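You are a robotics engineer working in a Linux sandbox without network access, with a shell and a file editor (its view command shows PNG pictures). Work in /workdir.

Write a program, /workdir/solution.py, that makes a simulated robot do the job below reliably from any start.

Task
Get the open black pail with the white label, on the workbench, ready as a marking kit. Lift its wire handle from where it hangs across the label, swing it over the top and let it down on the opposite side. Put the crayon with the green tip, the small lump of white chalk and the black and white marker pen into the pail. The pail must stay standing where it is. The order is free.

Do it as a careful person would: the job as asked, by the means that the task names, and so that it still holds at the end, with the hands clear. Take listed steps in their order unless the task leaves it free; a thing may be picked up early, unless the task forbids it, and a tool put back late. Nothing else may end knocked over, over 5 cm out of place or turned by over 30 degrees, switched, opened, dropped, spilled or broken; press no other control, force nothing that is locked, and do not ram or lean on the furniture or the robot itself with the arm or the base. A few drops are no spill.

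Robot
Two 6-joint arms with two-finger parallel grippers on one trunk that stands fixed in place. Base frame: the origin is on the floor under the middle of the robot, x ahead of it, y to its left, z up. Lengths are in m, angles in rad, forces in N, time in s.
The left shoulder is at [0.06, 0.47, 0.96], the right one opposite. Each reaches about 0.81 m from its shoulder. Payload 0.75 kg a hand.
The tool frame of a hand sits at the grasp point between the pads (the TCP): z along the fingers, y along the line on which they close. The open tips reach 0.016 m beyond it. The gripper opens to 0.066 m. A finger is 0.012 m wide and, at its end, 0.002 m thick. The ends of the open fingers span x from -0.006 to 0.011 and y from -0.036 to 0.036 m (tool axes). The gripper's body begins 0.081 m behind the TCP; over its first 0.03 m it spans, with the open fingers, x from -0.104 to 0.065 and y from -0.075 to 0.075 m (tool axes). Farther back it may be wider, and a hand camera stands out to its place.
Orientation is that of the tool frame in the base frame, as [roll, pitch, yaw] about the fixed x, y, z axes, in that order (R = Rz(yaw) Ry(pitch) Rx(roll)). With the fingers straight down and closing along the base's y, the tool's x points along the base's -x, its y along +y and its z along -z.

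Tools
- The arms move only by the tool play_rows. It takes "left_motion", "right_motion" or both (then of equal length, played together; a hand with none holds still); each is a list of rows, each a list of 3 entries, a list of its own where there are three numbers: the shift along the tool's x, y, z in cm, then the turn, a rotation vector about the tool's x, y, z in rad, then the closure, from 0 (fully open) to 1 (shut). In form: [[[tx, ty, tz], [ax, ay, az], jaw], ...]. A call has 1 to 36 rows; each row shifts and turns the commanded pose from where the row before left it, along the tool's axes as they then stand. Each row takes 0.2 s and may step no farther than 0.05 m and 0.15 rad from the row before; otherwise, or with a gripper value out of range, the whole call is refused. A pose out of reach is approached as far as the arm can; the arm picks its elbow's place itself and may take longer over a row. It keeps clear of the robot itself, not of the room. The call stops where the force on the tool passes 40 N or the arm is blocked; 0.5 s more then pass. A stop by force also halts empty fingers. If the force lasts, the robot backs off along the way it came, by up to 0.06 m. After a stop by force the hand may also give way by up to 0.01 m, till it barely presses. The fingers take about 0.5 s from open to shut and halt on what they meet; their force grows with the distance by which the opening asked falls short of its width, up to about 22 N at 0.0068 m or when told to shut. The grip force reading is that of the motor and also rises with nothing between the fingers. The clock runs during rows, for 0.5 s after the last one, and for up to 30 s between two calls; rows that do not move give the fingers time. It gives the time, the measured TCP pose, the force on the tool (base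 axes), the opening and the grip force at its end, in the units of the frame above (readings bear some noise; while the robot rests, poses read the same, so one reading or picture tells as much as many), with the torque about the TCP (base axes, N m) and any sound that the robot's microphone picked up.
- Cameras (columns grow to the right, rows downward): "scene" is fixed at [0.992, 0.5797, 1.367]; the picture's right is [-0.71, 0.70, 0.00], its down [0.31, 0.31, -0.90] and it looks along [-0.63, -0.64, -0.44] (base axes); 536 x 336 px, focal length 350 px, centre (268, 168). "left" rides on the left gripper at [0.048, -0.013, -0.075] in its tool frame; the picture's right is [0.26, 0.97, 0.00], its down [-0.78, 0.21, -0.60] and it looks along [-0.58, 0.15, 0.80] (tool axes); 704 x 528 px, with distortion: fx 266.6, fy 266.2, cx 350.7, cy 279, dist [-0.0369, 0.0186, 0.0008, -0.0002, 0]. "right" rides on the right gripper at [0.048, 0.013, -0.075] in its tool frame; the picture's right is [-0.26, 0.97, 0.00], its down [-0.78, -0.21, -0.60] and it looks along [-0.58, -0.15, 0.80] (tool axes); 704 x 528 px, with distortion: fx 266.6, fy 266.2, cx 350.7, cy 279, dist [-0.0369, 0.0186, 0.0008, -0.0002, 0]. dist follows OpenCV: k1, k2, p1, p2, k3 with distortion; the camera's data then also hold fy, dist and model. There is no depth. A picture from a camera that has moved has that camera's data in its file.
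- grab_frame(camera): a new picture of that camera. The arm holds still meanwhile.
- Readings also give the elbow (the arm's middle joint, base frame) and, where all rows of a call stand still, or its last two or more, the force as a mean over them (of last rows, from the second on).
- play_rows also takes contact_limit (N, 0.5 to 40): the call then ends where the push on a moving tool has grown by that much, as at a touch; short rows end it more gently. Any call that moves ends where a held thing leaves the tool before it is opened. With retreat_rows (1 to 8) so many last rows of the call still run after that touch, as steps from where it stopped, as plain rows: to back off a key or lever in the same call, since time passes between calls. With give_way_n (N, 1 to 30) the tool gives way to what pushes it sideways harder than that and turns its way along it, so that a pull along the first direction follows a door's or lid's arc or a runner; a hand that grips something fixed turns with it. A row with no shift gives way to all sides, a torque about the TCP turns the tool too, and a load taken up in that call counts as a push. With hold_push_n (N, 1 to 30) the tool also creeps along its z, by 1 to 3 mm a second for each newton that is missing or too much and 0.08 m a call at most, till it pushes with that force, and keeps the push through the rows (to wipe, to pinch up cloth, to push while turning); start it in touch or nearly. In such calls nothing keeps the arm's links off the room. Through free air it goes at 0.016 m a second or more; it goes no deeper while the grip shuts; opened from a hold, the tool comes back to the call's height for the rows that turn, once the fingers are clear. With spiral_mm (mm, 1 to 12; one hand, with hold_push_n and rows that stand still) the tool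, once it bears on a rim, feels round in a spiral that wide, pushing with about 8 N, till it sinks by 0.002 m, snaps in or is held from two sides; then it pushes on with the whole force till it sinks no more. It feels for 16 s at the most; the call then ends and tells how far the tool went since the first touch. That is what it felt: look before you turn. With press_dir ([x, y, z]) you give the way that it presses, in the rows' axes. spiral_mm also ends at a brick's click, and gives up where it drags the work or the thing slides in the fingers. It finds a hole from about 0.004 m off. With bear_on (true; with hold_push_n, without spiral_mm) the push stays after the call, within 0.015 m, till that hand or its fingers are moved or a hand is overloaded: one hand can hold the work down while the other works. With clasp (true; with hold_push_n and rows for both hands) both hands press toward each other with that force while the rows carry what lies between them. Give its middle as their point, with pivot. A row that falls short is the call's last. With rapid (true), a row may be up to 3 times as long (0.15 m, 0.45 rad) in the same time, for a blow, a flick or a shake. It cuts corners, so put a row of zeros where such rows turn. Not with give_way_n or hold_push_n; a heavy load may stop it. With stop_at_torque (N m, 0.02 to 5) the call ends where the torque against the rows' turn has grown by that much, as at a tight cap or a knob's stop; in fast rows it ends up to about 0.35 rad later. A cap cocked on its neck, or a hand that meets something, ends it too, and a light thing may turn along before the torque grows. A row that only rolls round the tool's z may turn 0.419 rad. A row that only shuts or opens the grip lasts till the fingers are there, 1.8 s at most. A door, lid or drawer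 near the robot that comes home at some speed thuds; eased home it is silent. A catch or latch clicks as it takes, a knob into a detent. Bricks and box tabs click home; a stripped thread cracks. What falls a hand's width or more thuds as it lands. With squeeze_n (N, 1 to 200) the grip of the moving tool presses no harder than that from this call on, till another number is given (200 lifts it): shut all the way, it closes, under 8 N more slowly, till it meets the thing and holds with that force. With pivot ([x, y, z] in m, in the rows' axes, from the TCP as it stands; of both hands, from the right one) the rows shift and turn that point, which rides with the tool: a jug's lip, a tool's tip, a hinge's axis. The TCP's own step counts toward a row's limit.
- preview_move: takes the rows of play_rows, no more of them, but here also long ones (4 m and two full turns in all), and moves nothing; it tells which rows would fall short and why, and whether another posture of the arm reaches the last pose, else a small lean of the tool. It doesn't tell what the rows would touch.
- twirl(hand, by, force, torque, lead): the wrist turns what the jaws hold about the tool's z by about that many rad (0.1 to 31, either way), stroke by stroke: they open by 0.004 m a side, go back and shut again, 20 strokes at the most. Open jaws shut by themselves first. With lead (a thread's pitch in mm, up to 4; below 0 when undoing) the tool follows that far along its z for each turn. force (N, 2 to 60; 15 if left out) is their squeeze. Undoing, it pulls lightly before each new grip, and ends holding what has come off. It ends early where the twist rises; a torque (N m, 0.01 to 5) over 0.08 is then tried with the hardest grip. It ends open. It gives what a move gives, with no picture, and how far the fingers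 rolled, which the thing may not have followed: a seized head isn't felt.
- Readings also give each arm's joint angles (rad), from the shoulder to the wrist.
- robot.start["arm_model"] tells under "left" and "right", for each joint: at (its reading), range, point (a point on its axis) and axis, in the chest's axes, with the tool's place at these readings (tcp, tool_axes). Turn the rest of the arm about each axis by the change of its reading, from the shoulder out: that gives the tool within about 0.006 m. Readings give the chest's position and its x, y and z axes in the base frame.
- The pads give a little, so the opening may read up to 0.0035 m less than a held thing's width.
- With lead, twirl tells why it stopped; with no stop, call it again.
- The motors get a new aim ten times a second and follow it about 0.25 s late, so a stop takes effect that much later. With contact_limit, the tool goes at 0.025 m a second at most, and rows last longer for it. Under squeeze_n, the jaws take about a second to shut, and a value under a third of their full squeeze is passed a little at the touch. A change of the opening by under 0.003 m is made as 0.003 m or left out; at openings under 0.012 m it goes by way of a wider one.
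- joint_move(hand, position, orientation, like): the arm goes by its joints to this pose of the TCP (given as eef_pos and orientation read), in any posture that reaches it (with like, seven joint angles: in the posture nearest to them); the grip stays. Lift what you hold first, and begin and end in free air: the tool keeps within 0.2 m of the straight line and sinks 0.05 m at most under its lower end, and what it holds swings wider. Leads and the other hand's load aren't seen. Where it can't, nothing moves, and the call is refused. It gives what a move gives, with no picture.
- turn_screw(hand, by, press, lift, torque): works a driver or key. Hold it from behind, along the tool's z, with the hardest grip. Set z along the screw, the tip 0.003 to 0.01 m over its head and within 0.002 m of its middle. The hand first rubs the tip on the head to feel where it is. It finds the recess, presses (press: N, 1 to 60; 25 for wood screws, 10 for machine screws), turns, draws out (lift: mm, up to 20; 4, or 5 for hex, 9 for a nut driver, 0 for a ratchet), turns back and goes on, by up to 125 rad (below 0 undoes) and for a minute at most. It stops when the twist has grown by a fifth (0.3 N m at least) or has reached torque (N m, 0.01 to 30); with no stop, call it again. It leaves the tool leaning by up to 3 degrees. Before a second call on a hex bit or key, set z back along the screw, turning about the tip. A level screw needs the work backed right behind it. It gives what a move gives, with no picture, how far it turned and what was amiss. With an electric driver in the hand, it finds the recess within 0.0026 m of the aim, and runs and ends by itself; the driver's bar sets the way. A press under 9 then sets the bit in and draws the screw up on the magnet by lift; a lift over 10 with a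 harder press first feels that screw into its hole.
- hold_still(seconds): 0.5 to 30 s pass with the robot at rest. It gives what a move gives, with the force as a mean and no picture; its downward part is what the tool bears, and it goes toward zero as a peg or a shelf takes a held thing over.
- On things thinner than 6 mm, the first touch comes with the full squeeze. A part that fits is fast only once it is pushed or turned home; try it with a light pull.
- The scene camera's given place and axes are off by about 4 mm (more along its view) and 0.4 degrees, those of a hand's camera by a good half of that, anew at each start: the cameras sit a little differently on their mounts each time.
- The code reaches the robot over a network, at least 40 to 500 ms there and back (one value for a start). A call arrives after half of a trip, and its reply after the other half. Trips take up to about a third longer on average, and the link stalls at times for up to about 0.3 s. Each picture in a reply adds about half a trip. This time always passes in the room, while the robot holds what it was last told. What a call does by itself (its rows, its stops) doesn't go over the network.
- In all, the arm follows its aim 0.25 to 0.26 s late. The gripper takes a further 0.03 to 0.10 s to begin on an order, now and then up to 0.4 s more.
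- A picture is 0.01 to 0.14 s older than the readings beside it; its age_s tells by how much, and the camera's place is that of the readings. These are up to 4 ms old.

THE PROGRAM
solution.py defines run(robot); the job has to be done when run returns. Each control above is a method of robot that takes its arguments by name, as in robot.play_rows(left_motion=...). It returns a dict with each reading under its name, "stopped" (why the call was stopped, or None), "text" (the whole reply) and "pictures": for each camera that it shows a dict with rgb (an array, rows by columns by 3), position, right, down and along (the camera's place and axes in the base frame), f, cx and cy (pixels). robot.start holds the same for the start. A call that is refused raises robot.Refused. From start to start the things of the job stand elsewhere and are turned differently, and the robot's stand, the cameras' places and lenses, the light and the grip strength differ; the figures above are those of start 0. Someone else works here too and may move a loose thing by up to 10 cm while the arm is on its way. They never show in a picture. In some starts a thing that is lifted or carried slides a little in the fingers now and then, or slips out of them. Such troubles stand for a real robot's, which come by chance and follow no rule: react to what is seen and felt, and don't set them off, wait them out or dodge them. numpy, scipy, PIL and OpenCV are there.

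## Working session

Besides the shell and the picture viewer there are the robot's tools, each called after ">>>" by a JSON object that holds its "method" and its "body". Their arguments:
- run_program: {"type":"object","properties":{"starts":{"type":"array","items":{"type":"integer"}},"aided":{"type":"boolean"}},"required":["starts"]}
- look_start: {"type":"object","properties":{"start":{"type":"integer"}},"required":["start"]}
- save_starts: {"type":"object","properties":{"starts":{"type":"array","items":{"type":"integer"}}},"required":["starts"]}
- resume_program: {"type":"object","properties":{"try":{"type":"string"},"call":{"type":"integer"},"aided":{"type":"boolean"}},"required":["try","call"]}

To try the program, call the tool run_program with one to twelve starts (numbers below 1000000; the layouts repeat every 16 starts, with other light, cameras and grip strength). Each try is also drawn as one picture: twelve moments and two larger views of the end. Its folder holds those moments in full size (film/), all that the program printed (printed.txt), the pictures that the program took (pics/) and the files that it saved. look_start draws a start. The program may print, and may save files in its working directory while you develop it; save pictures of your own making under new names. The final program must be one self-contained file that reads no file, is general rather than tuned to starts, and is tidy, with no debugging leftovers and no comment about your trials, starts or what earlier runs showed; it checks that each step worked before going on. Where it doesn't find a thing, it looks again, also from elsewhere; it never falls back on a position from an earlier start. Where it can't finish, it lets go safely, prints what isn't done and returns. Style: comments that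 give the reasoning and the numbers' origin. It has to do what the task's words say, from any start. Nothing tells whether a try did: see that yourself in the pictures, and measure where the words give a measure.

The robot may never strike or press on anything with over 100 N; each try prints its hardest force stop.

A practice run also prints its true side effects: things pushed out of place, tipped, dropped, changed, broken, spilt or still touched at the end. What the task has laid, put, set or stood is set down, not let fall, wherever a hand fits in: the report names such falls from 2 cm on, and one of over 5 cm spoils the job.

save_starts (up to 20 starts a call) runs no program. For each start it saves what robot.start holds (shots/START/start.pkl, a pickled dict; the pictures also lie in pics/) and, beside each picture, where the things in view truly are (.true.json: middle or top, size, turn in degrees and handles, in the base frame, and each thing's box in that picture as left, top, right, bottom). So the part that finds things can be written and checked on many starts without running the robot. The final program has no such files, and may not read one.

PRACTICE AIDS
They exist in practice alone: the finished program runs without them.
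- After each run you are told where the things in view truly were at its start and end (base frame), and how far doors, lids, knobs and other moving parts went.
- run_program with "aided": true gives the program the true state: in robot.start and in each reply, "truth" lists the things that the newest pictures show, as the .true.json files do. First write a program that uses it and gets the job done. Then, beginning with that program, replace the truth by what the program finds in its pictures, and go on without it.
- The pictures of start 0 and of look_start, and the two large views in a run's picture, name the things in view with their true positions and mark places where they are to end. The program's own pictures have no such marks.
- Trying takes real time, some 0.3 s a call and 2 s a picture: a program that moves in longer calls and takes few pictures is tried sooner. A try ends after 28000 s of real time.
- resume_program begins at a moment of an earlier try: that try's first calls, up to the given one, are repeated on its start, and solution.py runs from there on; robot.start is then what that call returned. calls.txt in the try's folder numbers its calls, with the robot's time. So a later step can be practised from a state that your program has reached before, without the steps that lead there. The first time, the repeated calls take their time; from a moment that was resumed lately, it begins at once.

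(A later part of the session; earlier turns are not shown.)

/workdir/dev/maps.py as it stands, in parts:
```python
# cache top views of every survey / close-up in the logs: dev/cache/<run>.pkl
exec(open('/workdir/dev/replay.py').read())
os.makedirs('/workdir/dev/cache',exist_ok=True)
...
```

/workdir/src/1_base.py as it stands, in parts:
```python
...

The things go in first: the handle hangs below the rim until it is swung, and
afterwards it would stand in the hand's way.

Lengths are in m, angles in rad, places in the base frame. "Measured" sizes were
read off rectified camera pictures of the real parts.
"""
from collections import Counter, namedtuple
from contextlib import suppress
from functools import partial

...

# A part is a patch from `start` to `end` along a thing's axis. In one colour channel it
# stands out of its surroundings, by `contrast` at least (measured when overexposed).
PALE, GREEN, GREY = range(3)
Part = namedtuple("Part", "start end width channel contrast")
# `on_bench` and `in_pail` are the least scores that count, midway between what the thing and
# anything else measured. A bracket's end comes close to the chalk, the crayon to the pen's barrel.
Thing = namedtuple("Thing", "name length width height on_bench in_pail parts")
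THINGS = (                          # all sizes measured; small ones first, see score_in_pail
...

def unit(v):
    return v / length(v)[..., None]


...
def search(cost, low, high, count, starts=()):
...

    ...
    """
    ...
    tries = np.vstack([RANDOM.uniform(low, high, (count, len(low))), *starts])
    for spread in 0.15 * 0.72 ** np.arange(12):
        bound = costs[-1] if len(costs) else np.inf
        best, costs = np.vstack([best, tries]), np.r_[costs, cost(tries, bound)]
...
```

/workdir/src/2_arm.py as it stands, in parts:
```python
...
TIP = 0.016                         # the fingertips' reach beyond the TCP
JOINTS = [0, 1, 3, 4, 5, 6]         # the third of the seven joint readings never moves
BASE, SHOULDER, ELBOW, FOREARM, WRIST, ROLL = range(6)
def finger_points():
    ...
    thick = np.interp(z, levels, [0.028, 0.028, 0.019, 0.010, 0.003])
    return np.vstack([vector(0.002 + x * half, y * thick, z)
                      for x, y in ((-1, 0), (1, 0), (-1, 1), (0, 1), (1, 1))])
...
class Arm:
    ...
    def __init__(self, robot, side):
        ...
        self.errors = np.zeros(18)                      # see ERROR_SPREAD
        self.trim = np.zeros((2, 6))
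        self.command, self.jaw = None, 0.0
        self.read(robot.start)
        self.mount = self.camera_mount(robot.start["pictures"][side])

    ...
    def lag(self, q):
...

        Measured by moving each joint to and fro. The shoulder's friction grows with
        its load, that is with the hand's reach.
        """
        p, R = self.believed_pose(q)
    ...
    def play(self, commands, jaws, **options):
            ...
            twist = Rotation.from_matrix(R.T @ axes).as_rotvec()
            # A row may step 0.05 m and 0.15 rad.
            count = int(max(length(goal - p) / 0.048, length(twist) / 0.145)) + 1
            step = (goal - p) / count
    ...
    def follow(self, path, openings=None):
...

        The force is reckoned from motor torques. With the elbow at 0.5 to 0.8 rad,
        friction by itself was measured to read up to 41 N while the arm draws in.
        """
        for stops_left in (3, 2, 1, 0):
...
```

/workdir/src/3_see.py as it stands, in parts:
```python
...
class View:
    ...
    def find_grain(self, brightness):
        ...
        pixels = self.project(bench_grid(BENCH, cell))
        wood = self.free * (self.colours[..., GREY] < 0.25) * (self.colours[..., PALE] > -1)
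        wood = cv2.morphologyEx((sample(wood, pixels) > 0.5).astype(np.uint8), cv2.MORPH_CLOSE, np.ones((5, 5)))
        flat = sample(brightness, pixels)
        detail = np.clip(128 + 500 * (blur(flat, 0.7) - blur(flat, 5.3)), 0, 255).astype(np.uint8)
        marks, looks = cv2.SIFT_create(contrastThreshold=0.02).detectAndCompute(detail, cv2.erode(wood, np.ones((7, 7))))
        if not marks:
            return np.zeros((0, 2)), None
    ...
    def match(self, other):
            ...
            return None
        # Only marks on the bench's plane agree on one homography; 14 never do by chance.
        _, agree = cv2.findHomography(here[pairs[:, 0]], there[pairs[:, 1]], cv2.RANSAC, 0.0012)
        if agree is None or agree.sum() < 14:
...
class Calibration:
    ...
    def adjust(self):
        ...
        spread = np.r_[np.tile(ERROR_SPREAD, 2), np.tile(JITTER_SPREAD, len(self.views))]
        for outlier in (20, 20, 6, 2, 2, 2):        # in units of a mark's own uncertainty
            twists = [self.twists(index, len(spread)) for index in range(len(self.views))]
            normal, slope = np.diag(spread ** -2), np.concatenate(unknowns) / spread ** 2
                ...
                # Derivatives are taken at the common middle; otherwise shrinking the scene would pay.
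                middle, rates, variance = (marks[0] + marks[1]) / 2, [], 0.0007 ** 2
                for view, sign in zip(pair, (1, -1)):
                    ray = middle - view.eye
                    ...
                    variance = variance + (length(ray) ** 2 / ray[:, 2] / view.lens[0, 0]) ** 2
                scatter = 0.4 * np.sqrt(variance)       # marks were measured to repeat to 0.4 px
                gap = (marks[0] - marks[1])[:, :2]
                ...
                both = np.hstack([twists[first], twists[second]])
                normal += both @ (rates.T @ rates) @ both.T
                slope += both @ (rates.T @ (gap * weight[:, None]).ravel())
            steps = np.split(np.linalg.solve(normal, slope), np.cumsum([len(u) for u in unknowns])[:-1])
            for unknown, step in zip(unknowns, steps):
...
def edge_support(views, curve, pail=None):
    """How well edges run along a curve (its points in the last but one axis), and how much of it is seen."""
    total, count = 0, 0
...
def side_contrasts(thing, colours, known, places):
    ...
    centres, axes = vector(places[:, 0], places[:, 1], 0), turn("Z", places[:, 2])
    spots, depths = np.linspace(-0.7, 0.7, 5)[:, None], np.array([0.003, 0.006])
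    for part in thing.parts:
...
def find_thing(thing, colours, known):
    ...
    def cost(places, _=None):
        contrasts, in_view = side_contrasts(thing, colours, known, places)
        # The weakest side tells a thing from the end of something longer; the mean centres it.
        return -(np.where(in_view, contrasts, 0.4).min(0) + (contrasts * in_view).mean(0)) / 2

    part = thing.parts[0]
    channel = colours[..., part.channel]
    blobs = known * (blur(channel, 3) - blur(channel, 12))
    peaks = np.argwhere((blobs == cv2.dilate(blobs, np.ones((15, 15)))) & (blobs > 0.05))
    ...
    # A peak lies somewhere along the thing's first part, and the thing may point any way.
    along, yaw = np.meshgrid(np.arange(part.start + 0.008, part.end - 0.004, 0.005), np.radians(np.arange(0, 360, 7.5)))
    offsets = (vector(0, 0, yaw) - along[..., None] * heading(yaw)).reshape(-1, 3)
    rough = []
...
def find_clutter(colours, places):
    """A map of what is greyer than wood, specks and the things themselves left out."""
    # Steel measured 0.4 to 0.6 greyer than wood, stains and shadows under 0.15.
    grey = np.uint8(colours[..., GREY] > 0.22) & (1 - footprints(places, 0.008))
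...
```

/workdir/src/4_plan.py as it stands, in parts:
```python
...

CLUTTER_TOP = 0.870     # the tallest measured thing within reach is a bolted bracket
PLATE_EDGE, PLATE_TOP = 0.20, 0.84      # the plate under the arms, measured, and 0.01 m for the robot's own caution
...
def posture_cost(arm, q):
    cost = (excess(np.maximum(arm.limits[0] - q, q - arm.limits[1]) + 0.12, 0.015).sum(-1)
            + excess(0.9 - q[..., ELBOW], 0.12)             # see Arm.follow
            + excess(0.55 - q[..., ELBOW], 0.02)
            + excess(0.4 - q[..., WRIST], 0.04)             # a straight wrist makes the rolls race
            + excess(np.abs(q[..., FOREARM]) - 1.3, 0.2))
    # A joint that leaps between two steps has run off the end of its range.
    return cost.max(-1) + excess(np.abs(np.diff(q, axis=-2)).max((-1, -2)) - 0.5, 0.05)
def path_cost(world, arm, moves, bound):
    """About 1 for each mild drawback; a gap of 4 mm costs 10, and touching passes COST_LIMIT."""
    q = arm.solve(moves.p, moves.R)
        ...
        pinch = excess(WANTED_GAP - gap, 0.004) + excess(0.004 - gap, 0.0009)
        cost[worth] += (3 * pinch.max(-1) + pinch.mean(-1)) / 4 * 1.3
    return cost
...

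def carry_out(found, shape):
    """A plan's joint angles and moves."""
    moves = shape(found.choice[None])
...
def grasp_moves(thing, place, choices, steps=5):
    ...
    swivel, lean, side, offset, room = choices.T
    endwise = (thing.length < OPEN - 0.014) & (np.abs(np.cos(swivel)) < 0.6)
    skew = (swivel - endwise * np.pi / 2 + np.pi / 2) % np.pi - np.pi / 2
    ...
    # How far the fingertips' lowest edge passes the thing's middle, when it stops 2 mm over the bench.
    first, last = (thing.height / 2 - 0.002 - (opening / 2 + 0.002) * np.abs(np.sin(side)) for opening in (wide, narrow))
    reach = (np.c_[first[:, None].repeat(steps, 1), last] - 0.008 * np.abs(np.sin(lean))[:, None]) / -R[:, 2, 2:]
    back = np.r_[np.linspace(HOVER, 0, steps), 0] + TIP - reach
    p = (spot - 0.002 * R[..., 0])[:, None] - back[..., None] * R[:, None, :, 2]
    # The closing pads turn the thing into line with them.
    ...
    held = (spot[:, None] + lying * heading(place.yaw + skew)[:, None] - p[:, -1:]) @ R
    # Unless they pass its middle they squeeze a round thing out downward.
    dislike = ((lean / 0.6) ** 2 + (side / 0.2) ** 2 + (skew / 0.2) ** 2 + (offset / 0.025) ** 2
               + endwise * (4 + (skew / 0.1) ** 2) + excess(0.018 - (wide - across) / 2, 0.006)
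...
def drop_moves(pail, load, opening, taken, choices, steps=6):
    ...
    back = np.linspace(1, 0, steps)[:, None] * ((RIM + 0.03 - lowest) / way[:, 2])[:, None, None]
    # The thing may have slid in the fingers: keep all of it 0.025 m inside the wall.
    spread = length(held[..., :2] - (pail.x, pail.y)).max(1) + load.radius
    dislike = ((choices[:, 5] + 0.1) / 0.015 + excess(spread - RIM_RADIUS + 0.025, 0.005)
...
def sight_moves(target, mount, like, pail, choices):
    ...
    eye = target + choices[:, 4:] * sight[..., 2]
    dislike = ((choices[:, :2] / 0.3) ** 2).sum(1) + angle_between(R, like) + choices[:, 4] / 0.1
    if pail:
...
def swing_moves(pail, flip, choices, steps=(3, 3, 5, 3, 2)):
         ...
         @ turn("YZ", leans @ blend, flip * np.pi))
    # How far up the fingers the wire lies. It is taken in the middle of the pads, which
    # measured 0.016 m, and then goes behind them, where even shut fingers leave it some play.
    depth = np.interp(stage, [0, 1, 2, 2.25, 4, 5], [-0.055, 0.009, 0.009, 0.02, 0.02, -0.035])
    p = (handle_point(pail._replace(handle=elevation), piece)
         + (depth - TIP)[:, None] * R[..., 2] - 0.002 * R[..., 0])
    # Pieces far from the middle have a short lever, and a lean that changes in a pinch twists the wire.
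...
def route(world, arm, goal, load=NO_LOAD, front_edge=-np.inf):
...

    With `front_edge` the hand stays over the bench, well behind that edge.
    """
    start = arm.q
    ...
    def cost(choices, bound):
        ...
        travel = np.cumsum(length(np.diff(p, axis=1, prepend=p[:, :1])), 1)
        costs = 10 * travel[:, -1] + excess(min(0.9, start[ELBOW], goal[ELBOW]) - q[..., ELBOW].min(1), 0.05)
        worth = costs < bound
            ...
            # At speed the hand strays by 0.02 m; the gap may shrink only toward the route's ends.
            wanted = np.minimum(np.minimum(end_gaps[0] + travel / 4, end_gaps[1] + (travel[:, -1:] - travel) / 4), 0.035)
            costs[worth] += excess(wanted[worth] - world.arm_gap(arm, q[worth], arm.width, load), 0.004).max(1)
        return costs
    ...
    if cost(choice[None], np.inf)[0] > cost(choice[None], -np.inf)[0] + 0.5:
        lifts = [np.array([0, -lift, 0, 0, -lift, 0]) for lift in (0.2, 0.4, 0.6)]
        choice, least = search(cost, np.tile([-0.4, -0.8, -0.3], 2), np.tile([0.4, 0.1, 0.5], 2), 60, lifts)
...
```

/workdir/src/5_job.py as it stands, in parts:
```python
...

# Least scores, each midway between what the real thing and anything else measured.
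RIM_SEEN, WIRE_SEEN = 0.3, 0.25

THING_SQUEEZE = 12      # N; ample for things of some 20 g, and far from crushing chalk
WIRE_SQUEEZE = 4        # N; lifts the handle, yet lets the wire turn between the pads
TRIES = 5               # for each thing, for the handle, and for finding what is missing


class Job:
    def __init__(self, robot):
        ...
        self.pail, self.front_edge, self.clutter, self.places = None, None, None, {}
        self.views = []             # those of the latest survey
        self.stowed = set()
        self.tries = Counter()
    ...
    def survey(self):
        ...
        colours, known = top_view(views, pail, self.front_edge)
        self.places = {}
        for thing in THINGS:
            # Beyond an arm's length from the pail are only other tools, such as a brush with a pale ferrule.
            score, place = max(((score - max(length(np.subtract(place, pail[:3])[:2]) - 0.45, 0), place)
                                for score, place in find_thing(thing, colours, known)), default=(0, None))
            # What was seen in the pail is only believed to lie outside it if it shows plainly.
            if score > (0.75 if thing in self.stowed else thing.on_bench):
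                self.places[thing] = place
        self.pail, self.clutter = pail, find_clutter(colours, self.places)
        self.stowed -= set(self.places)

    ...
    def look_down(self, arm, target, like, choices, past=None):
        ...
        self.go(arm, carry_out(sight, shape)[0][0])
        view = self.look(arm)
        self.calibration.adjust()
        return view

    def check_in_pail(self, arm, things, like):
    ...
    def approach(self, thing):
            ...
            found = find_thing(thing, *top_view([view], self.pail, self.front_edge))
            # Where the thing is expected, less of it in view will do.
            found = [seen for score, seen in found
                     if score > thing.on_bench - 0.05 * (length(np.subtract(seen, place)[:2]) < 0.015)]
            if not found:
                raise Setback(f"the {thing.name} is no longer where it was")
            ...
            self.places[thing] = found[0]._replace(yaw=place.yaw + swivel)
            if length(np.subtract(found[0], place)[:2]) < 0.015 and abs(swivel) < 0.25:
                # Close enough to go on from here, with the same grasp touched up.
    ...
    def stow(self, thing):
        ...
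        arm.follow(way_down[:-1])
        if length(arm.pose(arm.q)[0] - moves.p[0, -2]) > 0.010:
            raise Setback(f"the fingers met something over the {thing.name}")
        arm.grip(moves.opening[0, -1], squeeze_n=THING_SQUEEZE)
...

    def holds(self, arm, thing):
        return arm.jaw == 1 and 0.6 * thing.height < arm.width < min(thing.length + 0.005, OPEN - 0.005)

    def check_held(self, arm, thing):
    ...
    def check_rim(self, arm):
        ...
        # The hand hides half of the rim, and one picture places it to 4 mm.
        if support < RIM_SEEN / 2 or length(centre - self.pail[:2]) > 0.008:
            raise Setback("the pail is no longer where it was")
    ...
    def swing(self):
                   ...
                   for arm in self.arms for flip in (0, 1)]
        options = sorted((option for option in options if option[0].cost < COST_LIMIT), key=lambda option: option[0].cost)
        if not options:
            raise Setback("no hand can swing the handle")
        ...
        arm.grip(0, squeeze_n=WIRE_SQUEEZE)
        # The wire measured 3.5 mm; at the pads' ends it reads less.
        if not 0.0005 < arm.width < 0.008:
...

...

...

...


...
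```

```bash
cd /workdir; for d in runs/026_*; do echo "== $d"; grep "PRINT" $d/out.txt | cut -c1-110; done
```

```text
== runs/026_start2
   95 PRINT lifted cra lean -0.02 [17.4 17.4 17.4 17.4]
  134 PRINT lifted cra lean 0.58 [18.5 18.5 18.5 18.5]
  175 PRINT lifted cra lean -0.58 [18.5 18.5 18.5 18.5]
  208 PRINT lifted cra lean -0.02 [17.7 17.7 17.7 17.7]
  245 PRINT lifted cra lean 0.81 [18.5 18.5 18.5 18.5]
  288 PRINT lifted cra lean -0.78 [17.4 17.4 17.4 17.4]
  332 PRINT lifted mar lean 0.00 [16.1 16.1 16.1 16.1]
  369 PRINT lifted mar lean 0.58 [16.1 16.1 16.1 16.1]
  406 PRINT lifted mar lean -0.58 [16.1 16.1 16.1 16.1]
  433 PRINT Setback: the left arm stopped in row 11 (left hand): the held thing left the tool; the commanded p
  541 PRINT lifted mar lean 0.78 [16.1 16.1 16.1 16.1]
  582 PRINT lifted mar lean -0.78 [16.1 16.1 16.1 16.1]
== runs/026_start4
   83 PRINT lifted cra lean -0.00 [17.3 17.3 17.3 17.3]
  109 PRINT lifted cra lean 0.58 [18.7 18.7 18.7 18.5]
  140 PRINT lifted cra lean -0.58 [17.5 17.5 17.5 17.5]
  172 PRINT lifted cra lean 0.00 [17.3 17.3 17.3 17.3]
  198 PRINT lifted cra lean 0.78 [18.7 18.  18.  18. ]
  234 PRINT lifted cra lean -0.78 [17.8 17.8 17.8 17.8]
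  265 PRINT lifted mar lean 0.00 [16.1 16.1 16.1 16.1]
  292 PRINT lifted mar lean 0.58 [16.1 16.1 16.1 16.1]
  325 PRINT lifted mar lean -0.58 [16.1 16.1 16.1 16.1]
  357 PRINT lifted mar lean -0.00 [16.1 16.1 16.1 16.1]
  384 PRINT lifted mar lean 0.78 [16.1 16.1 16.1 16.1]
  421 PRINT lifted mar lean -0.78 [16.3 16.3 16.3 16.3]
== runs/026_start44
   87 PRINT lifted cra lean 0.00 [17.5 17.5 17.5 17.5]
  120 PRINT lifted cra lean 0.58 [17.5 17.5 17.5 17.5]
  152 PRINT lifted cra lean -0.58 [17.5 17.5 17.5 17.5]
  180 PRINT lifted cra lean 0.00 [17.5 17.5 17.5 17.5]
  209 PRINT lifted cra lean 0.78 [17.5 17.5 17.5 17.5]
  239 PRINT lifted cra lean -0.78 [17.5 17.5 17.5 17.5]
  275 PRINT lifted mar lean 0.00 [16. 16. 16. 16.]
  305 PRINT lifted mar lean 0.58 [16.4 15.8 15.7 16. ]
  342 PRINT lifted mar lean -0.58 [16.4 16.2 16.2 16. ]
  380 PRINT lifted mar lean -0.00 [16. 16. 16. 16.]
  412 PRINT lifted mar lean 0.78 [16.2 16.  16.  16. ]
  452 PRINT lifted mar lean -0.78 [16.2 16.2 16.2 16.2]
== runs/026_start49
   87 PRINT Setback: the crayon is not between the fingers.
  200 PRINT lifted cra lean 0.58 [17.5 17.5 17.5 17.5]
  240 PRINT lifted cra lean -0.58 [17.5 17.5 17.5 17.5]
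  274 PRINT lifted cra lean -0.02 [18.2 18.2 18.2 18.2]
  314 PRINT lifted cra lean 0.78 [17.5 17.5 17.5 17.5]
  354 PRINT lifted cra lean -0.78 [17.5 17.5 17.5 17.5]
  396 PRINT lifted mar lean 0.00 [16. 16. 16. 16.]
  429 PRINT lifted mar lean 0.58 [16. 16. 16. 16.]
  468 PRINT lifted mar lean -0.58 [16. 16. 16. 16.]
  512 PRINT lifted mar lean -0.00 [16. 16. 16. 16.]
  547 PRINT lifted mar lean 0.78 [16. 16. 16. 16.]
  587 PRINT lifted mar lean -0.78 [16. 16. 16. 16.]
== runs/026_start7
   86 PRINT Setback: the crayon is not between the fingers.
  189 PRINT lifted cra lean 0.58 [17.5 17.5 17.5 17.5]
  225 PRINT lifted cra lean -0.58 [17.5 17.5 17.5 17.5]
  257 PRINT Setback: the right arm stopped in row 9 (right hand): the held thing left the tool; the commanded 
  359 PRINT lifted cra lean 0.78 [17.5 17.5 17.5 17.5]
  389 PRINT Setback: the right arm stopped in row 8 (right hand): the held thing left the tool; the commanded 
  494 PRINT lifted mar lean 0.00 [16. 16. 16. 16.]
  527 PRINT lifted mar lean 0.58 [16. 16. 16. 16.]
  555 PRINT Setback: the left arm stopped in row 10 (left hand): the held thing left the tool; the commanded p
  659 PRINT lifted mar lean -0.00 [16. 16. 16. 16.]
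  692 PRINT lifted mar lean 0.78 [16. 16. 16. 16.]
  729 PRINT lifted mar lean -0.78 [16. 16. 16. 16.]
```

```bash
cd /workdir
cp -r src dev/src_026; cat dev/ed.py; cat build.sh; python3 -m pyflakes --version; python3 -m pycodestyle --version; ./build.sh; awk 'length>120{print FILENAME": "FNR": "length}' src/*.py; cat dev/t5.py
```

```text
def sub(f,a,b):
    f='/workdir/src/'+f; s=open(f).read(); assert s.count(a)==1,(f,s.count(a),a); open(f,'w').write(s.replace(a,b))
def between(f,a,b,new):
    f='/workdir/src/'+f; s=open(f).read(); i=s.index(a); j=s.index(b,i); open(f,'w').write(s[:i]+new+s[j:])
#!/bin/bash
cd /workdir; cat src/*.py > solution.py; [ "$1" = -d ] && cat dev/tail.py >> solution.py; python3 -m py_compile solution.py && rm -rf __pycache__; wc -l solution.py
1300 solution.py
src/3_see.py: 115: 121
src/4_plan.py: 164: 121
src/4_plan.py: 278: 121
src/5_job.py: 211: 122
# swing planner on the 16 layouts and on random pails
from t4 import *
from multiprocessing import Pool
def one(i):
    st,pail,P=layout(i%16); arms=[Arm(Stub(st),h) for h in('left','right')]; cl=np.zeros(bench_grid(0).shape[:2],np.uint8)
    if i>=16:
        g=np.random.default_rng(i); pail=Pail(g.uniform(.38,.56),g.uniform(-.06,.16),g.uniform(-np.pi,np.pi),HANGING)
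    t1=time.time(); W=World(pail,cl,{},handle=False); res=[]
    for a in arms:
        for flip in(0,1):
            sh=partial(swing_moves,pail,flip); res.append((plan(W,a,sh,*SWING_RANGE),sh))
    s,sh=min(res,key=lambda r:r[0].cost); q,m=carry_out(s,partial(sh,steps=(6,10,16,8,5)))
    return ' '.join(map(str,(i,'%.2f %.2f %4.0f'%(*pail[:2],np.degrees(pail.yaw)),[round(min(float(r[0].cost),99)) for r in res],np.floor(s.choice[0])+.5,np.degrees(s.choice[1:]).round().astype(int),'q2 %.2f gap %.3f'%(q[:,2].min(),W.arm_gap(s.arm,q,m.opening).min()),'t %.0f'%(time.time()-t1))))
if __name__=='__main__':
    for l in Pool(os.cpu_count()).imap(one,range(int(sys.argv[1]),int(sys.argv[2]))): print(l)
python3.13: No module named pyflakes
python3.13: No module named pycodestyle
```

```bash
cd /workdir; cat > /tmp/e.py <<'E'
import sys; sys.path.insert(0,'/workdir/dev')
from ed import *
B,A,S,P,J='1_base.py','2_arm.py','3_see.py','4_plan.py','5_job.py'

# ---- base
between(B,'The things go in first','from collections','''The things go in first: the handle hangs below the rim until it is swung, and
afterwards it would stand in the hand's way. Each step is checked by grip width
or by a picture. After any setback the hands come clear and the bench is
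surveyed anew, so nothing is done on old knowledge.

Lengths are in m, angles in rad, places in the base frame. "Measured" sizes are
those of the real parts, read off rectified camera pictures.
"""
''')
between(B,'# A part is a patch','Thing = namedtuple','''# A part is a patch from `start` to `end` along a thing's axis. In one colour channel it
# stands out of the wood, by `contrast` even in an overexposed picture.
PALE, GREEN, GREY = range(3)
Part = namedtuple("Part", "start end width channel contrast")
# A flawless fit scores 1. `on_bench` and `in_pail` are the least scores that count; they are
# higher where there is a look-alike: a bracket's end for the chalk, the crayon for the pen's barrel.
''')
sub(B,'''    for spread in 0.15 * 0.72 ** np.arange(12):
''','''    for spread in 0.15 * 0.72 ** np.arange(12):     # from 15 % of the box down to 0.4 %
''')

# ---- arm
sub(A,'''        self.trim = np.zeros((2, 6))
        self.command, self.jaw = None, 0.0
        self.read(robot.start)
''','''        self.trim = np.zeros((2, 6))                    # see lag
        self.read(robot.start)
        self.command, self.jaw = self.q.copy(), 0.0
''')
sub(A,'''        Measured by moving each joint to and fro. The shoulder's friction grows with
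        its load, that is with the hand's reach.
''','''        The table is each joint's play in mrad when it is moved to and fro. The
        shoulder's grows with its load, that is with the hand's reach.
''')
sub(A,'''            # A row may step 0.05 m and 0.15 rad.
''','''            # A row may step 0.05 m and 0.15 rad, and a call may have 36 rows.
''')
sub(A,'''        The force is reckoned from motor torques. With the elbow at 0.5 to 0.8 rad,
        friction by itself was measured to read up to 41 N while the arm draws in.
''','''        The force is reckoned from motor torques. When a nearly straight arm (elbow
        under 0.85 rad) draws in, its friction alone can read as the limit of 40 N.
''')

# ---- see
sub(S,'''        marks, looks = cv2.SIFT_create(contrastThreshold=0.02).detectAndCompute(detail, cv2.erode(wood, np.ones((7, 7))))
''','''        finder = cv2.SIFT_create(contrastThreshold=0.02)        # half the usual, as the grain is faint
        marks, looks = finder.detectAndCompute(detail, cv2.erode(wood, np.ones((7, 7))))
''')
sub(S,'''        wood = self.free * (self.colours''','''        # Steel and black things stand above the bench's plane, so their marks would mislead.
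        wood = self.free * (self.colours''')
sub(S,'''        flat = sample(brightness, pixels)
''','''        flat = sample(brightness, pixels)
        # Detail of 1 to 8 mm is kept, and a change of 25 % in brightness fills the range.
''')
sub(S,'''        # Only marks on the bench's plane agree on one homography; 14 never do by chance.
''','''        # Only marks on the bench's plane agree on one homography. Any 4 do; 14 are past chance.
''')
sub(S,'''# marks were measured to repeat to 0.4 px''','''# SIFT finds a mark again to about 0.4 px''')
sub(S,'''        for outlier in (20, 20, 6, 2, 2, 2):        # in units of a mark's own uncertainty
''','''        # A gap counts as an outlier from this many times a mark's own uncertainty: loosely at first.
        for outlier in (20, 20, 6, 2, 2, 2):
''')
sub(S,'''                middle, rates, variance = (marks[0] + marks[1]) / 2, [], 0.0007 ** 2
''','''                middle, rates = (marks[0] + marks[1]) / 2, []
                variance = 0.0007 ** 2                  # half a cell of the grain's map, then a pixel of each view
''')
sub(S,'''                normal += both @ (rates.T @ rates) @ both.T
                slope += both @ (rates.T @ (gap * weight[:, None]).ravel())
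''','''                used = np.flatnonzero(both.any(1))
                normal[np.ix_(used, used)] += both[used] @ (rates.T @ rates) @ both[used].T
                slope += both @ (rates.T @ (gap * weight[:, None]).ravel())
''')
sub(S,'''    """How well edges run along a curve (its points in the last but one axis), and how much of it is seen."""''',
 '''    """How well edges run along a curve, from -1 to 1. Its points are in the last but one axis."""''')
sub(S,'''    spots, depths = np.linspace''','''    # Five spots along each side are probed 3 and 6 mm in and out, just beyond the blur of an outline.
    spots, depths = np.linspace''')
sub(S,'''        # The weakest side tells a thing from the end of something longer; the mean centres it.
''','''        # The weakest side tells a thing from the end of something longer; the mean centres it.
        # A hidden side counts 0.4: less than a true one, more than a false one.
''')
sub(S,'''    blobs = known * (blur''','''    # Only the 40 plainest blobs of about the things' width (6 to 24 mm) are looked into.
    blobs = known * (blur''')
sub(S,'''    along, yaw = np.meshgrid(np.arange(part.start + 0.008, part.end - 0.004, 0.005), np.radians(np.arange(0, 360, 7.5)))
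''','''    along, yaw = np.meshgrid(np.arange(part.start + 0.008, part.end - 0.004, 0.005), np.arange(48) * np.pi / 24)
''')
sub(S,'''    # Steel measured 0.4 to 0.6 greyer than wood, stains and shadows under 0.15.''','''    # Steel is 0.4 to 0.6 greyer than wood, stains and shadows under 0.15.''')

# ---- plan
sub(P,'''# the tallest measured thing within reach is a bolted bracket''','''# measured: the tallest thing within reach is a bolted bracket''')
sub(P,'''    cost = (excess(np.maximum(arm.limits[0] - q, q - arm.limits[1]) + 0.12, 0.015).sum(-1)
            + excess(0.9 - q[..., ELBOW], 0.12)             # see Arm.follow
            + excess(0.55 - q[..., ELBOW], 0.02)
            + excess(0.4 - q[..., WRIST], 0.04)             # a straight wrist makes the rolls race
            + excess(np.abs(q[..., FOREARM]) - 1.3, 0.2))
''','''    beyond = np.maximum(arm.limits[0] - q, q - arm.limits[1])
    cost = (excess(beyond + 0.12, 0.015).sum(-1)            # room for the lag that is commanded on top
            + excess(0.9 - q[..., ELBOW], 0.12)             # see Arm.follow
            + excess(0.55 - q[..., ELBOW], 0.02)            # the end of the arm's reach
            + excess(0.4 - q[..., WRIST], 0.04)             # a straight wrist makes the rolls race
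            + excess(np.abs(q[..., FOREARM]) - 1.3, 0.2))   # far from the postures of the calibration
''')
sub(P,'''a gap of 4 mm costs 10,''','''a gap of 4 mm costs about 8,''')
sub(P,'''(3 * pinch.max(-1) + pinch.mean(-1)) / 4 * 1.3''','''pinch.max(-1) + pinch.mean(-1) / 3''')
sub(P,'''def carry_out(found, shape):
    """A plan's joint angles and moves."""''','''def unfold(found, shape):
    """A plan's joint angles and moves."""''')
sub(P,'''    endwise = (thing.length < OPEN - 0.014)''','''    # A short thing may also be taken by its ends, with 7 mm to spare on each side.
    endwise = (thing.length < OPEN - 0.014)''')
sub(P,'''    first, last = (thing.height / 2 - 0.002 - (opening / 2 + 0.002) * np.abs(np.sin(side)) for opening in (wide, narrow))
''','''    first, last = (thing.height / 2 - 0.002 - (span / 2 + 0.002) * np.abs(np.sin(side)) for span in (wide, narrow))
''')
sub(P,'''    p = (spot - 0.002 * R[..., 0])[:, None]''','''    p = (spot - PAD_OFFSET * R[..., 0])[:, None]''')
sub(P,'''R[..., 2] - 0.002 * R[..., 0])''','''R[..., 2] - PAD_OFFSET * R[..., 0])''')
sub(A,'''vector(0.002 + x * half''','''vector(PAD_OFFSET + x * half''')
sub(A,'''JOINTS = [''','''PAD_OFFSET = 0.002                  # the pads' middle lies this far along the tool's x
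JOINTS = [''')
sub(P,'''    # Unless they pass its middle they squeeze a round thing out downward.
''','''    # Best is upright, square, in the middle and with room. Unless the tips pass the
    # middle of a round thing by some 4 mm, they squeeze it out downward.
''')
sub(P,'''    # The thing may have slid in the fingers: keep all of it 0.025 m inside the wall.
''','''    # The lower the better. The thing may have slid in the fingers: keep all of it 0.025 m inside the wall.
''')
sub(P,'''    dislike = ((choices[:, :2] / 0.3) ** 2).sum(1) + angle''','''    # Best is steep, near and with little turning; the pail in the way outweighs all of that.
    dislike = ((choices[:, :2] / 0.3) ** 2).sum(1) + angle''')
sub(P,'''    # How far up the fingers the wire lies. It is taken in the middle of the pads, which
    # measured 0.016 m, and then goes behind them, where even shut fingers leave it some play.
''','''    # How far up the fingers the wire lies. It is taken in the middle of the pads, which are
    # 0.016 m long, and then goes behind them, where even shut fingers leave it some play.
''')
sub(P,'''    With `front_edge` the hand stays over the bench, well behind that edge.
''','''    With `front_edge` the hand stays 0.1 m behind that edge, so that a load is over the bench.
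''')
sub(P,'''        costs = 10 * travel''','''        # Each 0.1 m costs 1, and the elbow should get no straighter than at the ends.
        costs = 10 * travel''')
sub(P,'''            wanted = np.minimum(np.minimum(end_gaps[0] + travel / 4, end_gaps[1] + (travel[:, -1:] - travel) / 4), 0.035)
''','''            wanted = np.minimum(end_gaps[0] + travel / 4, end_gaps[1] + (travel[:, -1:] - travel) / 4).clip(max=0.035)
''')
sub(P,'''        lifts = [np.array''','''        # The corners are the two ends with base, shoulder and elbow shifted; mostly a lift will do.
        lifts = [np.array''')

# ---- job
s=open('/workdir/src/'+J).read().replace('carry_out(','unfold('); open('/workdir/src/'+J,'w').write(s)
sub(J,'''# Least scores, each midway between what the real thing and anything else measured.
RIM_SEEN, WIRE_SEEN = 0.3, 0.25
''','''# Least edge supports. A true rim has about 0.55 and a true wire 0.4; wood and clutter under 0.2.
RIM_SEEN, WIRE_SEEN = 0.3, 0.25
''')
sub(J,'''TRIES = 5               # for each thing, for the handle, and for finding what is missing
''','''TRIES = 8               # for each thing, for the handle, and for finding what is missing
PAIL_SHIFT = 0.02       # more than this is not the error of two surveys, but a pail that has moved
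''')
sub(J,'''        self.views = []             # those of the latest survey
''','''        self.home = None            # where the pail stood at first
        self.views = []             # those of the latest survey
''')
between(J,'''        self.places = {}
        for thing in THINGS:''','''        self.stowed -= set''','''        self.places = {}
        for thing in THINGS:
            # The things belong near the pail: the score drops for what lies over 0.45 m off, among other tools.
            score, place = max(((score - max(distance(place, pail) - 0.45, 0), place)
                                for score, place in find_thing(thing, colours, known)), default=(0, None))
            # What was seen in the pail is only believed to lie outside it if it shows plainly.
            if score > (0.75 if thing in self.stowed else thing.on_bench):
                self.places[thing] = place
        self.pail, self.home, self.clutter = pail, self.home or pail, find_clutter(colours, self.places)
''')
sub(B,'''def unit(v):''','''def distance(place, other):
    """Along the bench, between anything that begins with x and y."""
    return length(np.subtract(place[:2], other[:2]))


def unit(v):''')
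sub(J,'''            # Where the thing is expected, less of it in view will do.
            found = [seen for score, seen in found
                     if score > thing.on_bench - 0.05 * (length(np.subtract(seen, place)[:2]) < 0.015)]
''','''            # Within 0.015 m is the same place, and there less of the thing in view will do.
            found = [seen for score, seen in found if score > thing.on_bench - 0.05 * (distance(seen, place) < 0.015)]
''')
sub(J,'''if length(np.subtract(found[0], place)[:2]) < 0.015 and''','''if distance(found[0], place) < 0.015 and''')
sub(J,'''        if length(arm.pose(arm.q)[0] - moves.p[0, -2]) > 0.010:
''','''        if length(arm.pose(arm.q)[0] - moves.p[0, -2]) > 0.010:     # in free air it misses by some 3 mm
''')
sub(J,'''    def holds(self, arm, thing):
''','''    def holds(self, arm, thing):
        # The pads give, so the opening may read less than the thing's thinnest size.
''')
sub(J,'''        view = self.look(arm)
        self.calibration.adjust()
        centre, support = find_rim([view], self.pail[:2] + np.mgrid[-11:12, -11:12].reshape(2, -1).T * 0.01)
''','''        """Before the hand goes in: the pail too is loose, and might have been moved by 0.1 m."""
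        view = self.look(arm)
        self.calibration.adjust()
        centre, support = find_rim([view], self.pail[:2] + np.mgrid[-11:12, -11:12].reshape(2, -1).T * 0.01)
''')
sub(J,'''length(centre - self.pail[:2]) > 0.008''','''distance(centre, self.pail) > 0.008''')
sub(J,'''        options = sorted((option for option in options if option[0].cost < COST_LIMIT), key=lambda option: option[0].cost)
''','''        options = sorted((pair for pair in options if pair[0].cost < COST_LIMIT), key=lambda pair: pair[0].cost)
''')
sub(J,'''        # The wire measured 3.5 mm; at the pads' ends it reads less.''','''        # The wire is 3.5 mm thick; at the pads' ends it reads less.''')
between(J,'''    def may_try(self, what):''','''def run(robot)''','''    def may_try(self, what):
        self.tries[what] += 1
        return self.tries[what] <= TRIES

    def work(self):
        """Do what the latest survey calls for. Tells whether there was anything to do."""
        # A thing that has given trouble goes last, so that it does not hold up the others.
        waiting = sorted((thing for thing in self.places if self.tries[thing] < TRIES), key=self.tries.get)
        for thing in waiting:
            self.tries[thing] += 1
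            if not self.attempt(self.stow, thing):
                break                   # the bench may have changed
        if waiting:
            return True
        missing = [thing for thing in THINGS if thing not in self.stowed and thing not in self.places]
        if missing and self.may_try("searching"):
            # It may have slipped into the pail. Each look is taken with another hand and turn of it.
            arm = self.arms[self.tries["searching"] % 2]
            if not self.attempt(self.check_in_pail, arm, missing, downward(RANDOM.uniform(-np.pi, np.pi))):
                return True
        if self.pail.handle != SWUNG and self.may_try("handle"):
            self.attempt(self.swing)
            return True
        return False

    def report(self):
        for thing in THINGS:
            if thing not in self.stowed:
                print(f"Not done: the {thing.name} is not seen to be in the pail.")
        if self.pail is None or self.pail.handle != SWUNG:
            print("Not done: the handle is not seen to be on the far side.")
        if self.pail and distance(self.pail, self.home) > PAIL_SHIFT:
            print(f"Not done: the pail stands {distance(self.pail, self.home):.2f} m from where it stood.")

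    def run(self):
        for arm in self.arms:
            self.attempt(arm.jump, PARKED)
        # Every round begins by looking, so the last one only confirms that all is done.
        busy = True
        while busy:
            busy = self.work() if self.attempt(self.survey) else self.may_try("survey")
        for arm in self.arms:
            self.attempt(self.park, arm)
        self.report()


''')
E
python3 /tmp/e.py; sed -i 's/key=self.tries.get)/key=lambda thing: self.tries[thing])/' src/5_job.py; grep -n "waiting = " src/5_job.py; sed -i 's/carry_out/unfold/g' dev/t[4578].py dev/exp_*.py dev/tail.py; ./build.sh; awk 'length>120{print FILENAME": "FNR": "length}' src/*.py
python3 - <<'E'
import ast,collections
src=open('/workdir/solution.py').read(); t=ast.parse(src)
c=collections.Counter()
for n in ast.walk(t):
    if isinstance(n,ast.Name) and isinstance(n.ctx,ast.Load): c[n.id]+=1
    if isinstance(n,ast.Attribute) and isinstance(n.ctx,ast.Load): c[n.attr]+=1
for n in ast.walk(t):
    if isinstance(n,(ast.FunctionDef,ast.ClassDef)) and not c[n.name]: print('unused def',n.name)
    if isinstance(n,ast.Name) and isinstance(n.ctx,ast.Store) and not c[n.id] and n.id!='_': print('unused',n.id,n.lineno)
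    if isinstance(n,ast.alias) and not c[n.asname or n.name]: print('unused import',n.name)
for f in ast.walk(t):
    if isinstance(f,ast.FunctionDef):
        loads={n.id for n in ast.walk(f) if isinstance(n,ast.Name) and isinstance(n.ctx,ast.Load)}
        for a in f.args.args:
            if a.arg not in loads and a.arg not in('_',): print('arg',f.name,a.arg)
        for n in ast.walk(f):
            if isinstance(n,ast.Name) and isinstance(n.ctx,ast.Store) and n.id not in loads and n.id!='_': print('local',f.name,n.id)
E
```

```text
276:        waiting = sorted((thing for thing in self.places if self.tries[thing] < TRIES), key=lambda thing: self.tries[thing])
1334 solution.py
src/5_job.py: 276: 124
unused def __init__
unused def __init__
unused def __init__
unused def __init__
unused def __init__
unused unknown 556
unused unknown 557
local adjust unknown
local adjust unknown
arg holds self
arg release self
```

```bash
cd /workdir; cat > /tmp/e.py <<'E'
import sys; sys.path.insert(0,'/workdir/dev')
from ed import *
J='5_job.py'
between(J,'''        # A thing that has given trouble''','''            self.tries[thing] += 1''','''        waiting = [thing for thing in self.places if self.tries[thing] < TRIES]
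        # A thing that has given trouble goes last, so that it does not hold up the others.
        for thing in sorted(waiting, key=lambda thing: self.tries[thing]):
''')
E
python3 /tmp/e.py; ./build.sh -d; awk 'length>120{print FILENAME": "FNR": "length}' src/*.py
```

```text
1401 solution.py
```

>>> {"method": "run_program", "body": {"starts": [50,51,55,56,58,61], "aided": true}}

```text
start 50: the program ran to its end; ended at 452 s after 184 calls; force stops 0; side effects: none; picture: runs/027_start50/film.png
truly, at the start (base frame, m): wire handle of the pail middle [0.412, 0.022, 0.919], turned to -0.0 degrees (shut 0.0, open 170.0); marking crayon middle [0.532, -0.122, 0.808], turned 1.0 degrees; primer pail middle [0.47, 0.045, 0.889], turned 48.0 degrees; lump of chalk middle [0.504, -0.181, 0.807], turned -137.0 degrees; marker pen middle [0.54, 0.29, 0.809], turned 8.0 degrees
truly, at the end (base frame, m): wire handle of the pail middle [0.523, 0.066, 0.99], turned to 170.0 degrees (shut 0.0, open 170.0); primer pail middle [0.471, 0.046, 0.889], turned 48.0 degrees; vice jaw middle [0.385, -0.7, 0.87], slid to -0.0 (shut 0.0, open 0.08); vice screw bar middle [0.31, -0.7, 0.846], turned to -0.0 degrees (shut 0.0, open 200.0)
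truly, parts that move: wire handle of the pail turns from 0 (shut) to 170 (open) degrees: -0 at the start, -0 to 170 on the way, 170 at the end; vice jaw slides from 0 (shut) to 80 (open) mm: -0 at the start, -0 to -0 on the way, -0 at the end; vice screw bar turns from 0 (shut) to 200 (open) degrees: -0 at the start, -0 to -0 on the way, -0 at the end; left bench drawer slides from 0 (shut) to 330 (open) mm: 0 at the start, 0 to 0 on the way, 0 at the end; right bench drawer slides from 0 (shut) to 330 (open) mm: 0 at the start, 0 to 0 on the way, 0 at the end

start 51: the program ran to its end; ended at 339 s after 144 calls; force stops 0; side effects: none; picture: runs/027_start51/film.png
truly, at the start (base frame, m): wire handle of the pail middle [0.409, 0.036, 0.919], turned to -0.0 degrees (shut 0.0, open 170.0); marking crayon middle [0.578, -0.256, 0.808], turned -169.0 degrees; primer pail middle [0.457, -0.004, 0.889], turned -13.0 degrees; lump of chalk middle [0.595, -0.172, 0.807], turned -139.0 degrees; marker pen middle [0.58, 0.36, 0.809], turned 137.0 degrees
truly, at the end (base frame, m): wire handle of the pail middle [0.502, -0.041, 0.99], turned to 170.0 degrees (shut 0.0, open 170.0); primer pail middle [0.458, -0.006, 0.889], turned -12.0 degrees; vice jaw middle [0.385, -0.65, 0.87], slid to -0.0 (shut 0.0, open 0.08); vice screw bar middle [0.31, -0.65, 0.846], turned to -0.0 degrees (shut 0.0, open 200.0)
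truly, parts that move: wire handle of the pail turns from 0 (shut) to 170 (open) degrees: -0 at the start, -0 to 170 on the way, 170 at the end; vice jaw slides from 0 (shut) to 80 (open) mm: -0 at the start, -0 to -0 on the way, -0 at the end; vice screw bar turns from 0 (shut) to 200 (open) degrees: -0 at the start, -0 to -0 on the way, -0 at the end; left bench drawer slides from 0 (shut) to 330 (open) mm: 0 at the start, 0 to 0 on the way, 0 at the end; right bench drawer slides from 0 (shut) to 330 (open) mm: 0 at the start, 0 to 0 on the way, 0 at the end

start 55: the program ran to its end; ended at 345 s after 142 calls; force stops 0; side effects: none; picture: runs/027_start55/film.png
truly, at the start (base frame, m): wire handle of the pail middle [0.475, 0.054, 0.919], turned to -0.0 degrees (shut 0.0, open 170.0); marking crayon middle [0.446, -0.265, 0.808], turned -99.0 degrees; primer pail middle [0.446, -0.002, 0.889], turned -91.0 degrees; lump of chalk middle [0.506, -0.173, 0.807], turned 5.0 degrees; marker pen middle [0.548, 0.428, 0.809], turned 115.0 degrees
truly, at the end (base frame, m): wire handle of the pail middle [0.421, -0.053, 0.99], turned to 170.0 degrees (shut 0.0, open 170.0); primer pail middle [0.445, -0.002, 0.889], turned -89.0 degrees; vice jaw middle [0.335, -0.65, 0.87], slid to -0.0 (shut 0.0, open 0.08); vice screw bar middle [0.26, -0.65, 0.846], turned to -0.0 degrees (shut 0.0, open 200.0); M8 nut middle [0.626, 0.367, 0.857], turned 8.0 degrees; M8 nut middle [0.639, 0.399, 0.826], turned 8.0 degrees
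truly, parts that move: wire handle of the pail turns from 0 (shut) to 170 (open) degrees: -0 at the start, -0 to 170 on the way, 170 at the end; vice jaw slides from 0 (shut) to 80 (open) mm: -0 at the start, -0 to -0 on the way, -0 at the end; vice screw bar turns from 0 (shut) to 200 (open) degrees: -0 at the start, -0 to -0 on the way, -0 at the end; left bench drawer slides from 0 (shut) to 330 (open) mm: 0 at the start, 0 to 0 on the way, 0 at the end; right bench drawer slides from 0 (shut) to 330 (open) mm: 0 at the start, 0 to 0 on the way, 0 at the end

start 56: the program ran to its end; ended at 391 s after 140 calls; force stops 0; side effects: none; picture: runs/027_start56/film.png
truly, at the start (base frame, m): wire handle of the pail middle [0.401, 0.085, 0.919], turned to -0.0 degrees (shut 0.0, open 170.0); marking crayon middle [0.456, -0.265, 0.808], turned -151.0 degrees; primer pail middle [0.433, 0.139, 0.889], turned 86.0 degrees; lump of chalk middle [0.392, -0.021, 0.807], turned 50.0 degrees; marker pen middle [0.503, 0.372, 0.809], turned 157.0 degrees; vice jaw middle [0.335, -0.65, 0.87], slid to -0.0 (shut 0.0, open 0.08); vice screw bar middle [0.26, -0.65, 0.846], turned to -0.0 degrees (shut 0.0, open 200.0)
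truly, at the end (base frame, m): wire handle of the pail middle [0.462, 0.184, 0.99], turned to 170.0 degrees (shut 0.0, open 170.0); primer pail middle [0.433, 0.135, 0.889], turned 86.0 degrees; marker pen middle [0.426, 0.129, 0.814], turned 131.0 degrees; vice jaw middle [0.335, -0.65, 0.87], slid to -0.0 (shut 0.0, open 0.08); vice screw bar middle [0.26, -0.65, 0.846], turned to -0.0 degrees (shut 0.0, open 200.0)
truly, parts that move: wire handle of the pail turns from 0 (shut) to 170 (open) degrees: -0 at the start, -0 to 170 on the way, 170 at the end; vice jaw slides from 0 (shut) to 80 (open) mm: -0 at the start, -0 to -0 on the way, -0 at the end; vice screw bar turns from 0 (shut) to 200 (open) degrees: -0 at the start, -0 to -0 on the way, -0 at the end; left bench drawer slides from 0 (shut) to 330 (open) mm: 0 at the start, 0 to 0 on the way, 0 at the end; right bench drawer slides from 0 (shut) to 330 (open) mm: 0 at the start, 0 to 0 on the way, 0 at the end

start 58: the program ran to its end; ended at 394 s after 153 calls; force stops 0; side effects: none; picture: runs/027_start58/film.png
truly, at the start (base frame, m): wire handle of the pail middle [0.589, 0.044, 0.919], turned to -0.0 degrees (shut 0.0, open 170.0); marking crayon middle [0.482, -0.104, 0.808], turned -29.0 degrees; primer pail middle [0.54, 0.082, 0.889], turned 169.0 degrees; lump of chalk middle [0.477, -0.262, 0.807], turned -180.0 degrees; marker pen middle [0.551, 0.262, 0.809], turned -154.0 degrees
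truly, at the end (base frame, m): wire handle of the pail middle [0.495, 0.117, 0.99], turned to 170.0 degrees (shut 0.0, open 170.0); primer pail middle [0.539, 0.082, 0.889], turned 168.0 degrees; vice jaw middle [0.385, -0.65, 0.87], slid to -0.0 (shut 0.0, open 0.08); vice screw bar middle [0.31, -0.65, 0.846], turned to -0.0 degrees (shut 0.0, open 200.0); M8 nut middle [0.676, 0.367, 0.857], turned 8.0 degrees
truly, parts that move: wire handle of the pail turns from 0 (shut) to 170 (open) degrees: -0 at the start, -0 to 170 on the way, 170 at the end; vice jaw slides from 0 (shut) to 80 (open) mm: -0 at the start, -0 to -0 on the way, -0 at the end; vice screw bar turns from 0 (shut) to 200 (open) degrees: -0 at the start, -0 to -0 on the way, -0 at the end; left bench drawer slides from 0 (shut) to 330 (open) mm: 0 at the start, 0 to 0 on the way, 0 at the end; right bench drawer slides from 0 (shut) to 330 (open) mm: 0 at the start, 0 to 0 on the way, 0 at the end

start 61: the program ran to its end; ended at 370 s after 139 calls; force stops 0; side effects: none; picture: runs/027_start61/film.png
truly, at the start (base frame, m): wire handle of the pail middle [0.436, 0.034, 0.919], turned to -0.0 degrees (shut 0.0, open 170.0); marking crayon middle [0.591, -0.323, 0.808], turned 144.0 degrees; primer pail middle [0.495, 0.013, 0.889], turned 7.0 degrees; lump of chalk middle [0.526, -0.149, 0.807], turned 24.0 degrees; marker pen middle [0.56, 0.271, 0.809], turned 115.0 degrees
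truly, at the end (base frame, m): wire handle of the pail middle [0.549, -0.005, 0.99], turned to 170.0 degrees (shut 0.0, open 170.0); primer pail middle [0.496, 0.013, 0.889], turned 8.0 degrees; vice jaw middle [0.435, -0.7, 0.87], slid to -0.0 (shut 0.0, open 0.08); vice screw bar middle [0.36, -0.7, 0.846], turned to -0.0 degrees (shut 0.0, open 200.0)
truly, parts that move: wire handle of the pail turns from 0 (shut) to 170 (open) degrees: -0 at the start, -0 to 170 on the way, 170 at the end; vice jaw slides from 0 (shut) to 80 (open) mm: -0 at the start, -0 to -0 on the way, -0 at the end; vice screw bar turns from 0 (shut) to 200 (open) degrees: -0 at the start, -0 to -0 on the way, -0 at the end; left bench drawer slides from 0 (shut) to 330 (open) mm: 0 at the start, 0 to 0 on the way, 0 at the end; right bench drawer slides from 0 (shut) to 330 (open) mm: 0 at the start, 0 to 0 on the way, 0 at the end
```

```bash
cd /workdir; python3 dev/sum.py runs/027_* | cut -c1-260; cat runs/027_*/printed.txt | cut -c1-200
```

```text
== 027_start50 452 real 451 s peak 417 MB
  rim 0.53 one 0.28 0.24 0.33 | wire 10/-26:0.51 10/-26:0.49 10/144:0.18 10/-26:0.52 10/144:0.15 11/-26:0.55 11/144:0.15 1/-26:0.45 10/-26:0.04 10/144:0.51 | inpail 0.87 0.99 0.89
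  things low [0.61, 0.61, 0.81, 0.85] false [0.6, 0.66] grips 0.0220 0.0176 0.0160 0.0174 0.0036 0.0000 | plans drr6.2 drr5.6 drl6.3 drr5.7 swl7.6 swr11.3 swr11.4
  miss [('let_go', ' 0.2  0.4 13.8')]
   125 STOP call 53 stopped in row 8 (right hand): the held thing left the tool; the commanded pose is now the
   125 PRINT Setback: the right arm stopped in row 8 (right hand): the held thing left the tool; the commanded pose is now the measur
== 027_start51 339 real 350 s peak 404 MB
  rim 0.57 one 0.25 0.23 0.25 | wire 10/-26:0.48 10/-26:0.49 10/144:0.15 11/-26:0.52 11/144:0.15 1/-26:0.39 10/-26:0.05 10/144:0.49 | inpail 0.89 0.87 0.99
  things low [0.62, 0.62, 0.8, 0.85] false [0.52, 0.57] grips 0.0218 0.0174 0.0161 0.0035 0.0000 | plans drr5.0 drr5.3 drl6.7 swl11.6 swl7.3
== 027_start55 345 real 358 s peak 402 MB
  rim 0.59 one 0.31 0.27 0.25 | wire 10/-26:0.45 10/-26:0.45 10/144:0.14 11/-26:0.46 11/144:0.14 1/-26:0.30 10/-26:0.03 10/144:0.52 | inpail 0.98 0.86 0.98
  things low [0.61, 0.61, 0.64, 0.83] false [0.57, 0.57] grips 0.0229 0.0174 0.0161 0.0035 0.0000 | plans drr4.7 drr4.8 drl6.2 swl5.6
  miss [('retrace', '-2.5 -0.7  5.5'), ('settle', '4.  0.1 4.7'), ('retrace', '-0.5  0.6  6. ')]
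== 027_start56 391 real 384 s peak 398 MB
  rim 0.55 one 0.33 0.39 0.31 | wire 10/-26:0.32 10/-26:0.37 10/144:0.09 11/-26:0.42 11/144:0.09 1/-26:0.42 10/-26:0.06 10/144:0.41 | inpail 0.79 0.85 0.99
  things low [0.62, 0.62, 0.62, 0.85] false [0.57, 0.69] grips 0.0223 0.0174 0.0160 0.0035 0.0000 | plans grl4.4 drr7.1 drr7.2 drl6.2
  miss [('retrace', ' 1.4 -1.9  5.6')]
== 027_start58 394 real 402 s peak 405 MB
  rim 0.59 one 0.23 0.34 0.25 | wire 10/-26:0.41 10/-26:0.39 10/144:0.17 11/-26:0.41 11/144:0.18 1/-26:0.29 10/-26:0.02 10/144:0.54 | inpail 0.84 0.92 0.85 0.90
  things low [0.62, 0.62, 0.87, 0.89] false [0.57, 0.59] grips 0.0232 0.0174 0.0161 0.0034 0.0000 | plans drr7.6 drr7.7 drl6.5 swr4.9 swr17.8
   201 PRINT Setback: the marker pen does not show in the pail.
== 027_start61 370 real 381 s peak 404 MB
  rim 0.60 one 0.24 0.33 0.27 | wire 10/-26:0.50 10/-26:0.44 10/144:0.13 11/-26:0.49 11/144:0.13 1/-26:0.39 10/-26:0.02 10/144:0.50 | inpail 0.98 0.88 0.97
  things low [0.61, 0.61, 0.84, 0.85] false [0.57, 0.61] grips 0.0224 0.0175 0.0162 0.0036 0.0000 | plans drr6.0 drr6.3 drl6.4 swl7.2 swl8.2 swr5.6
```

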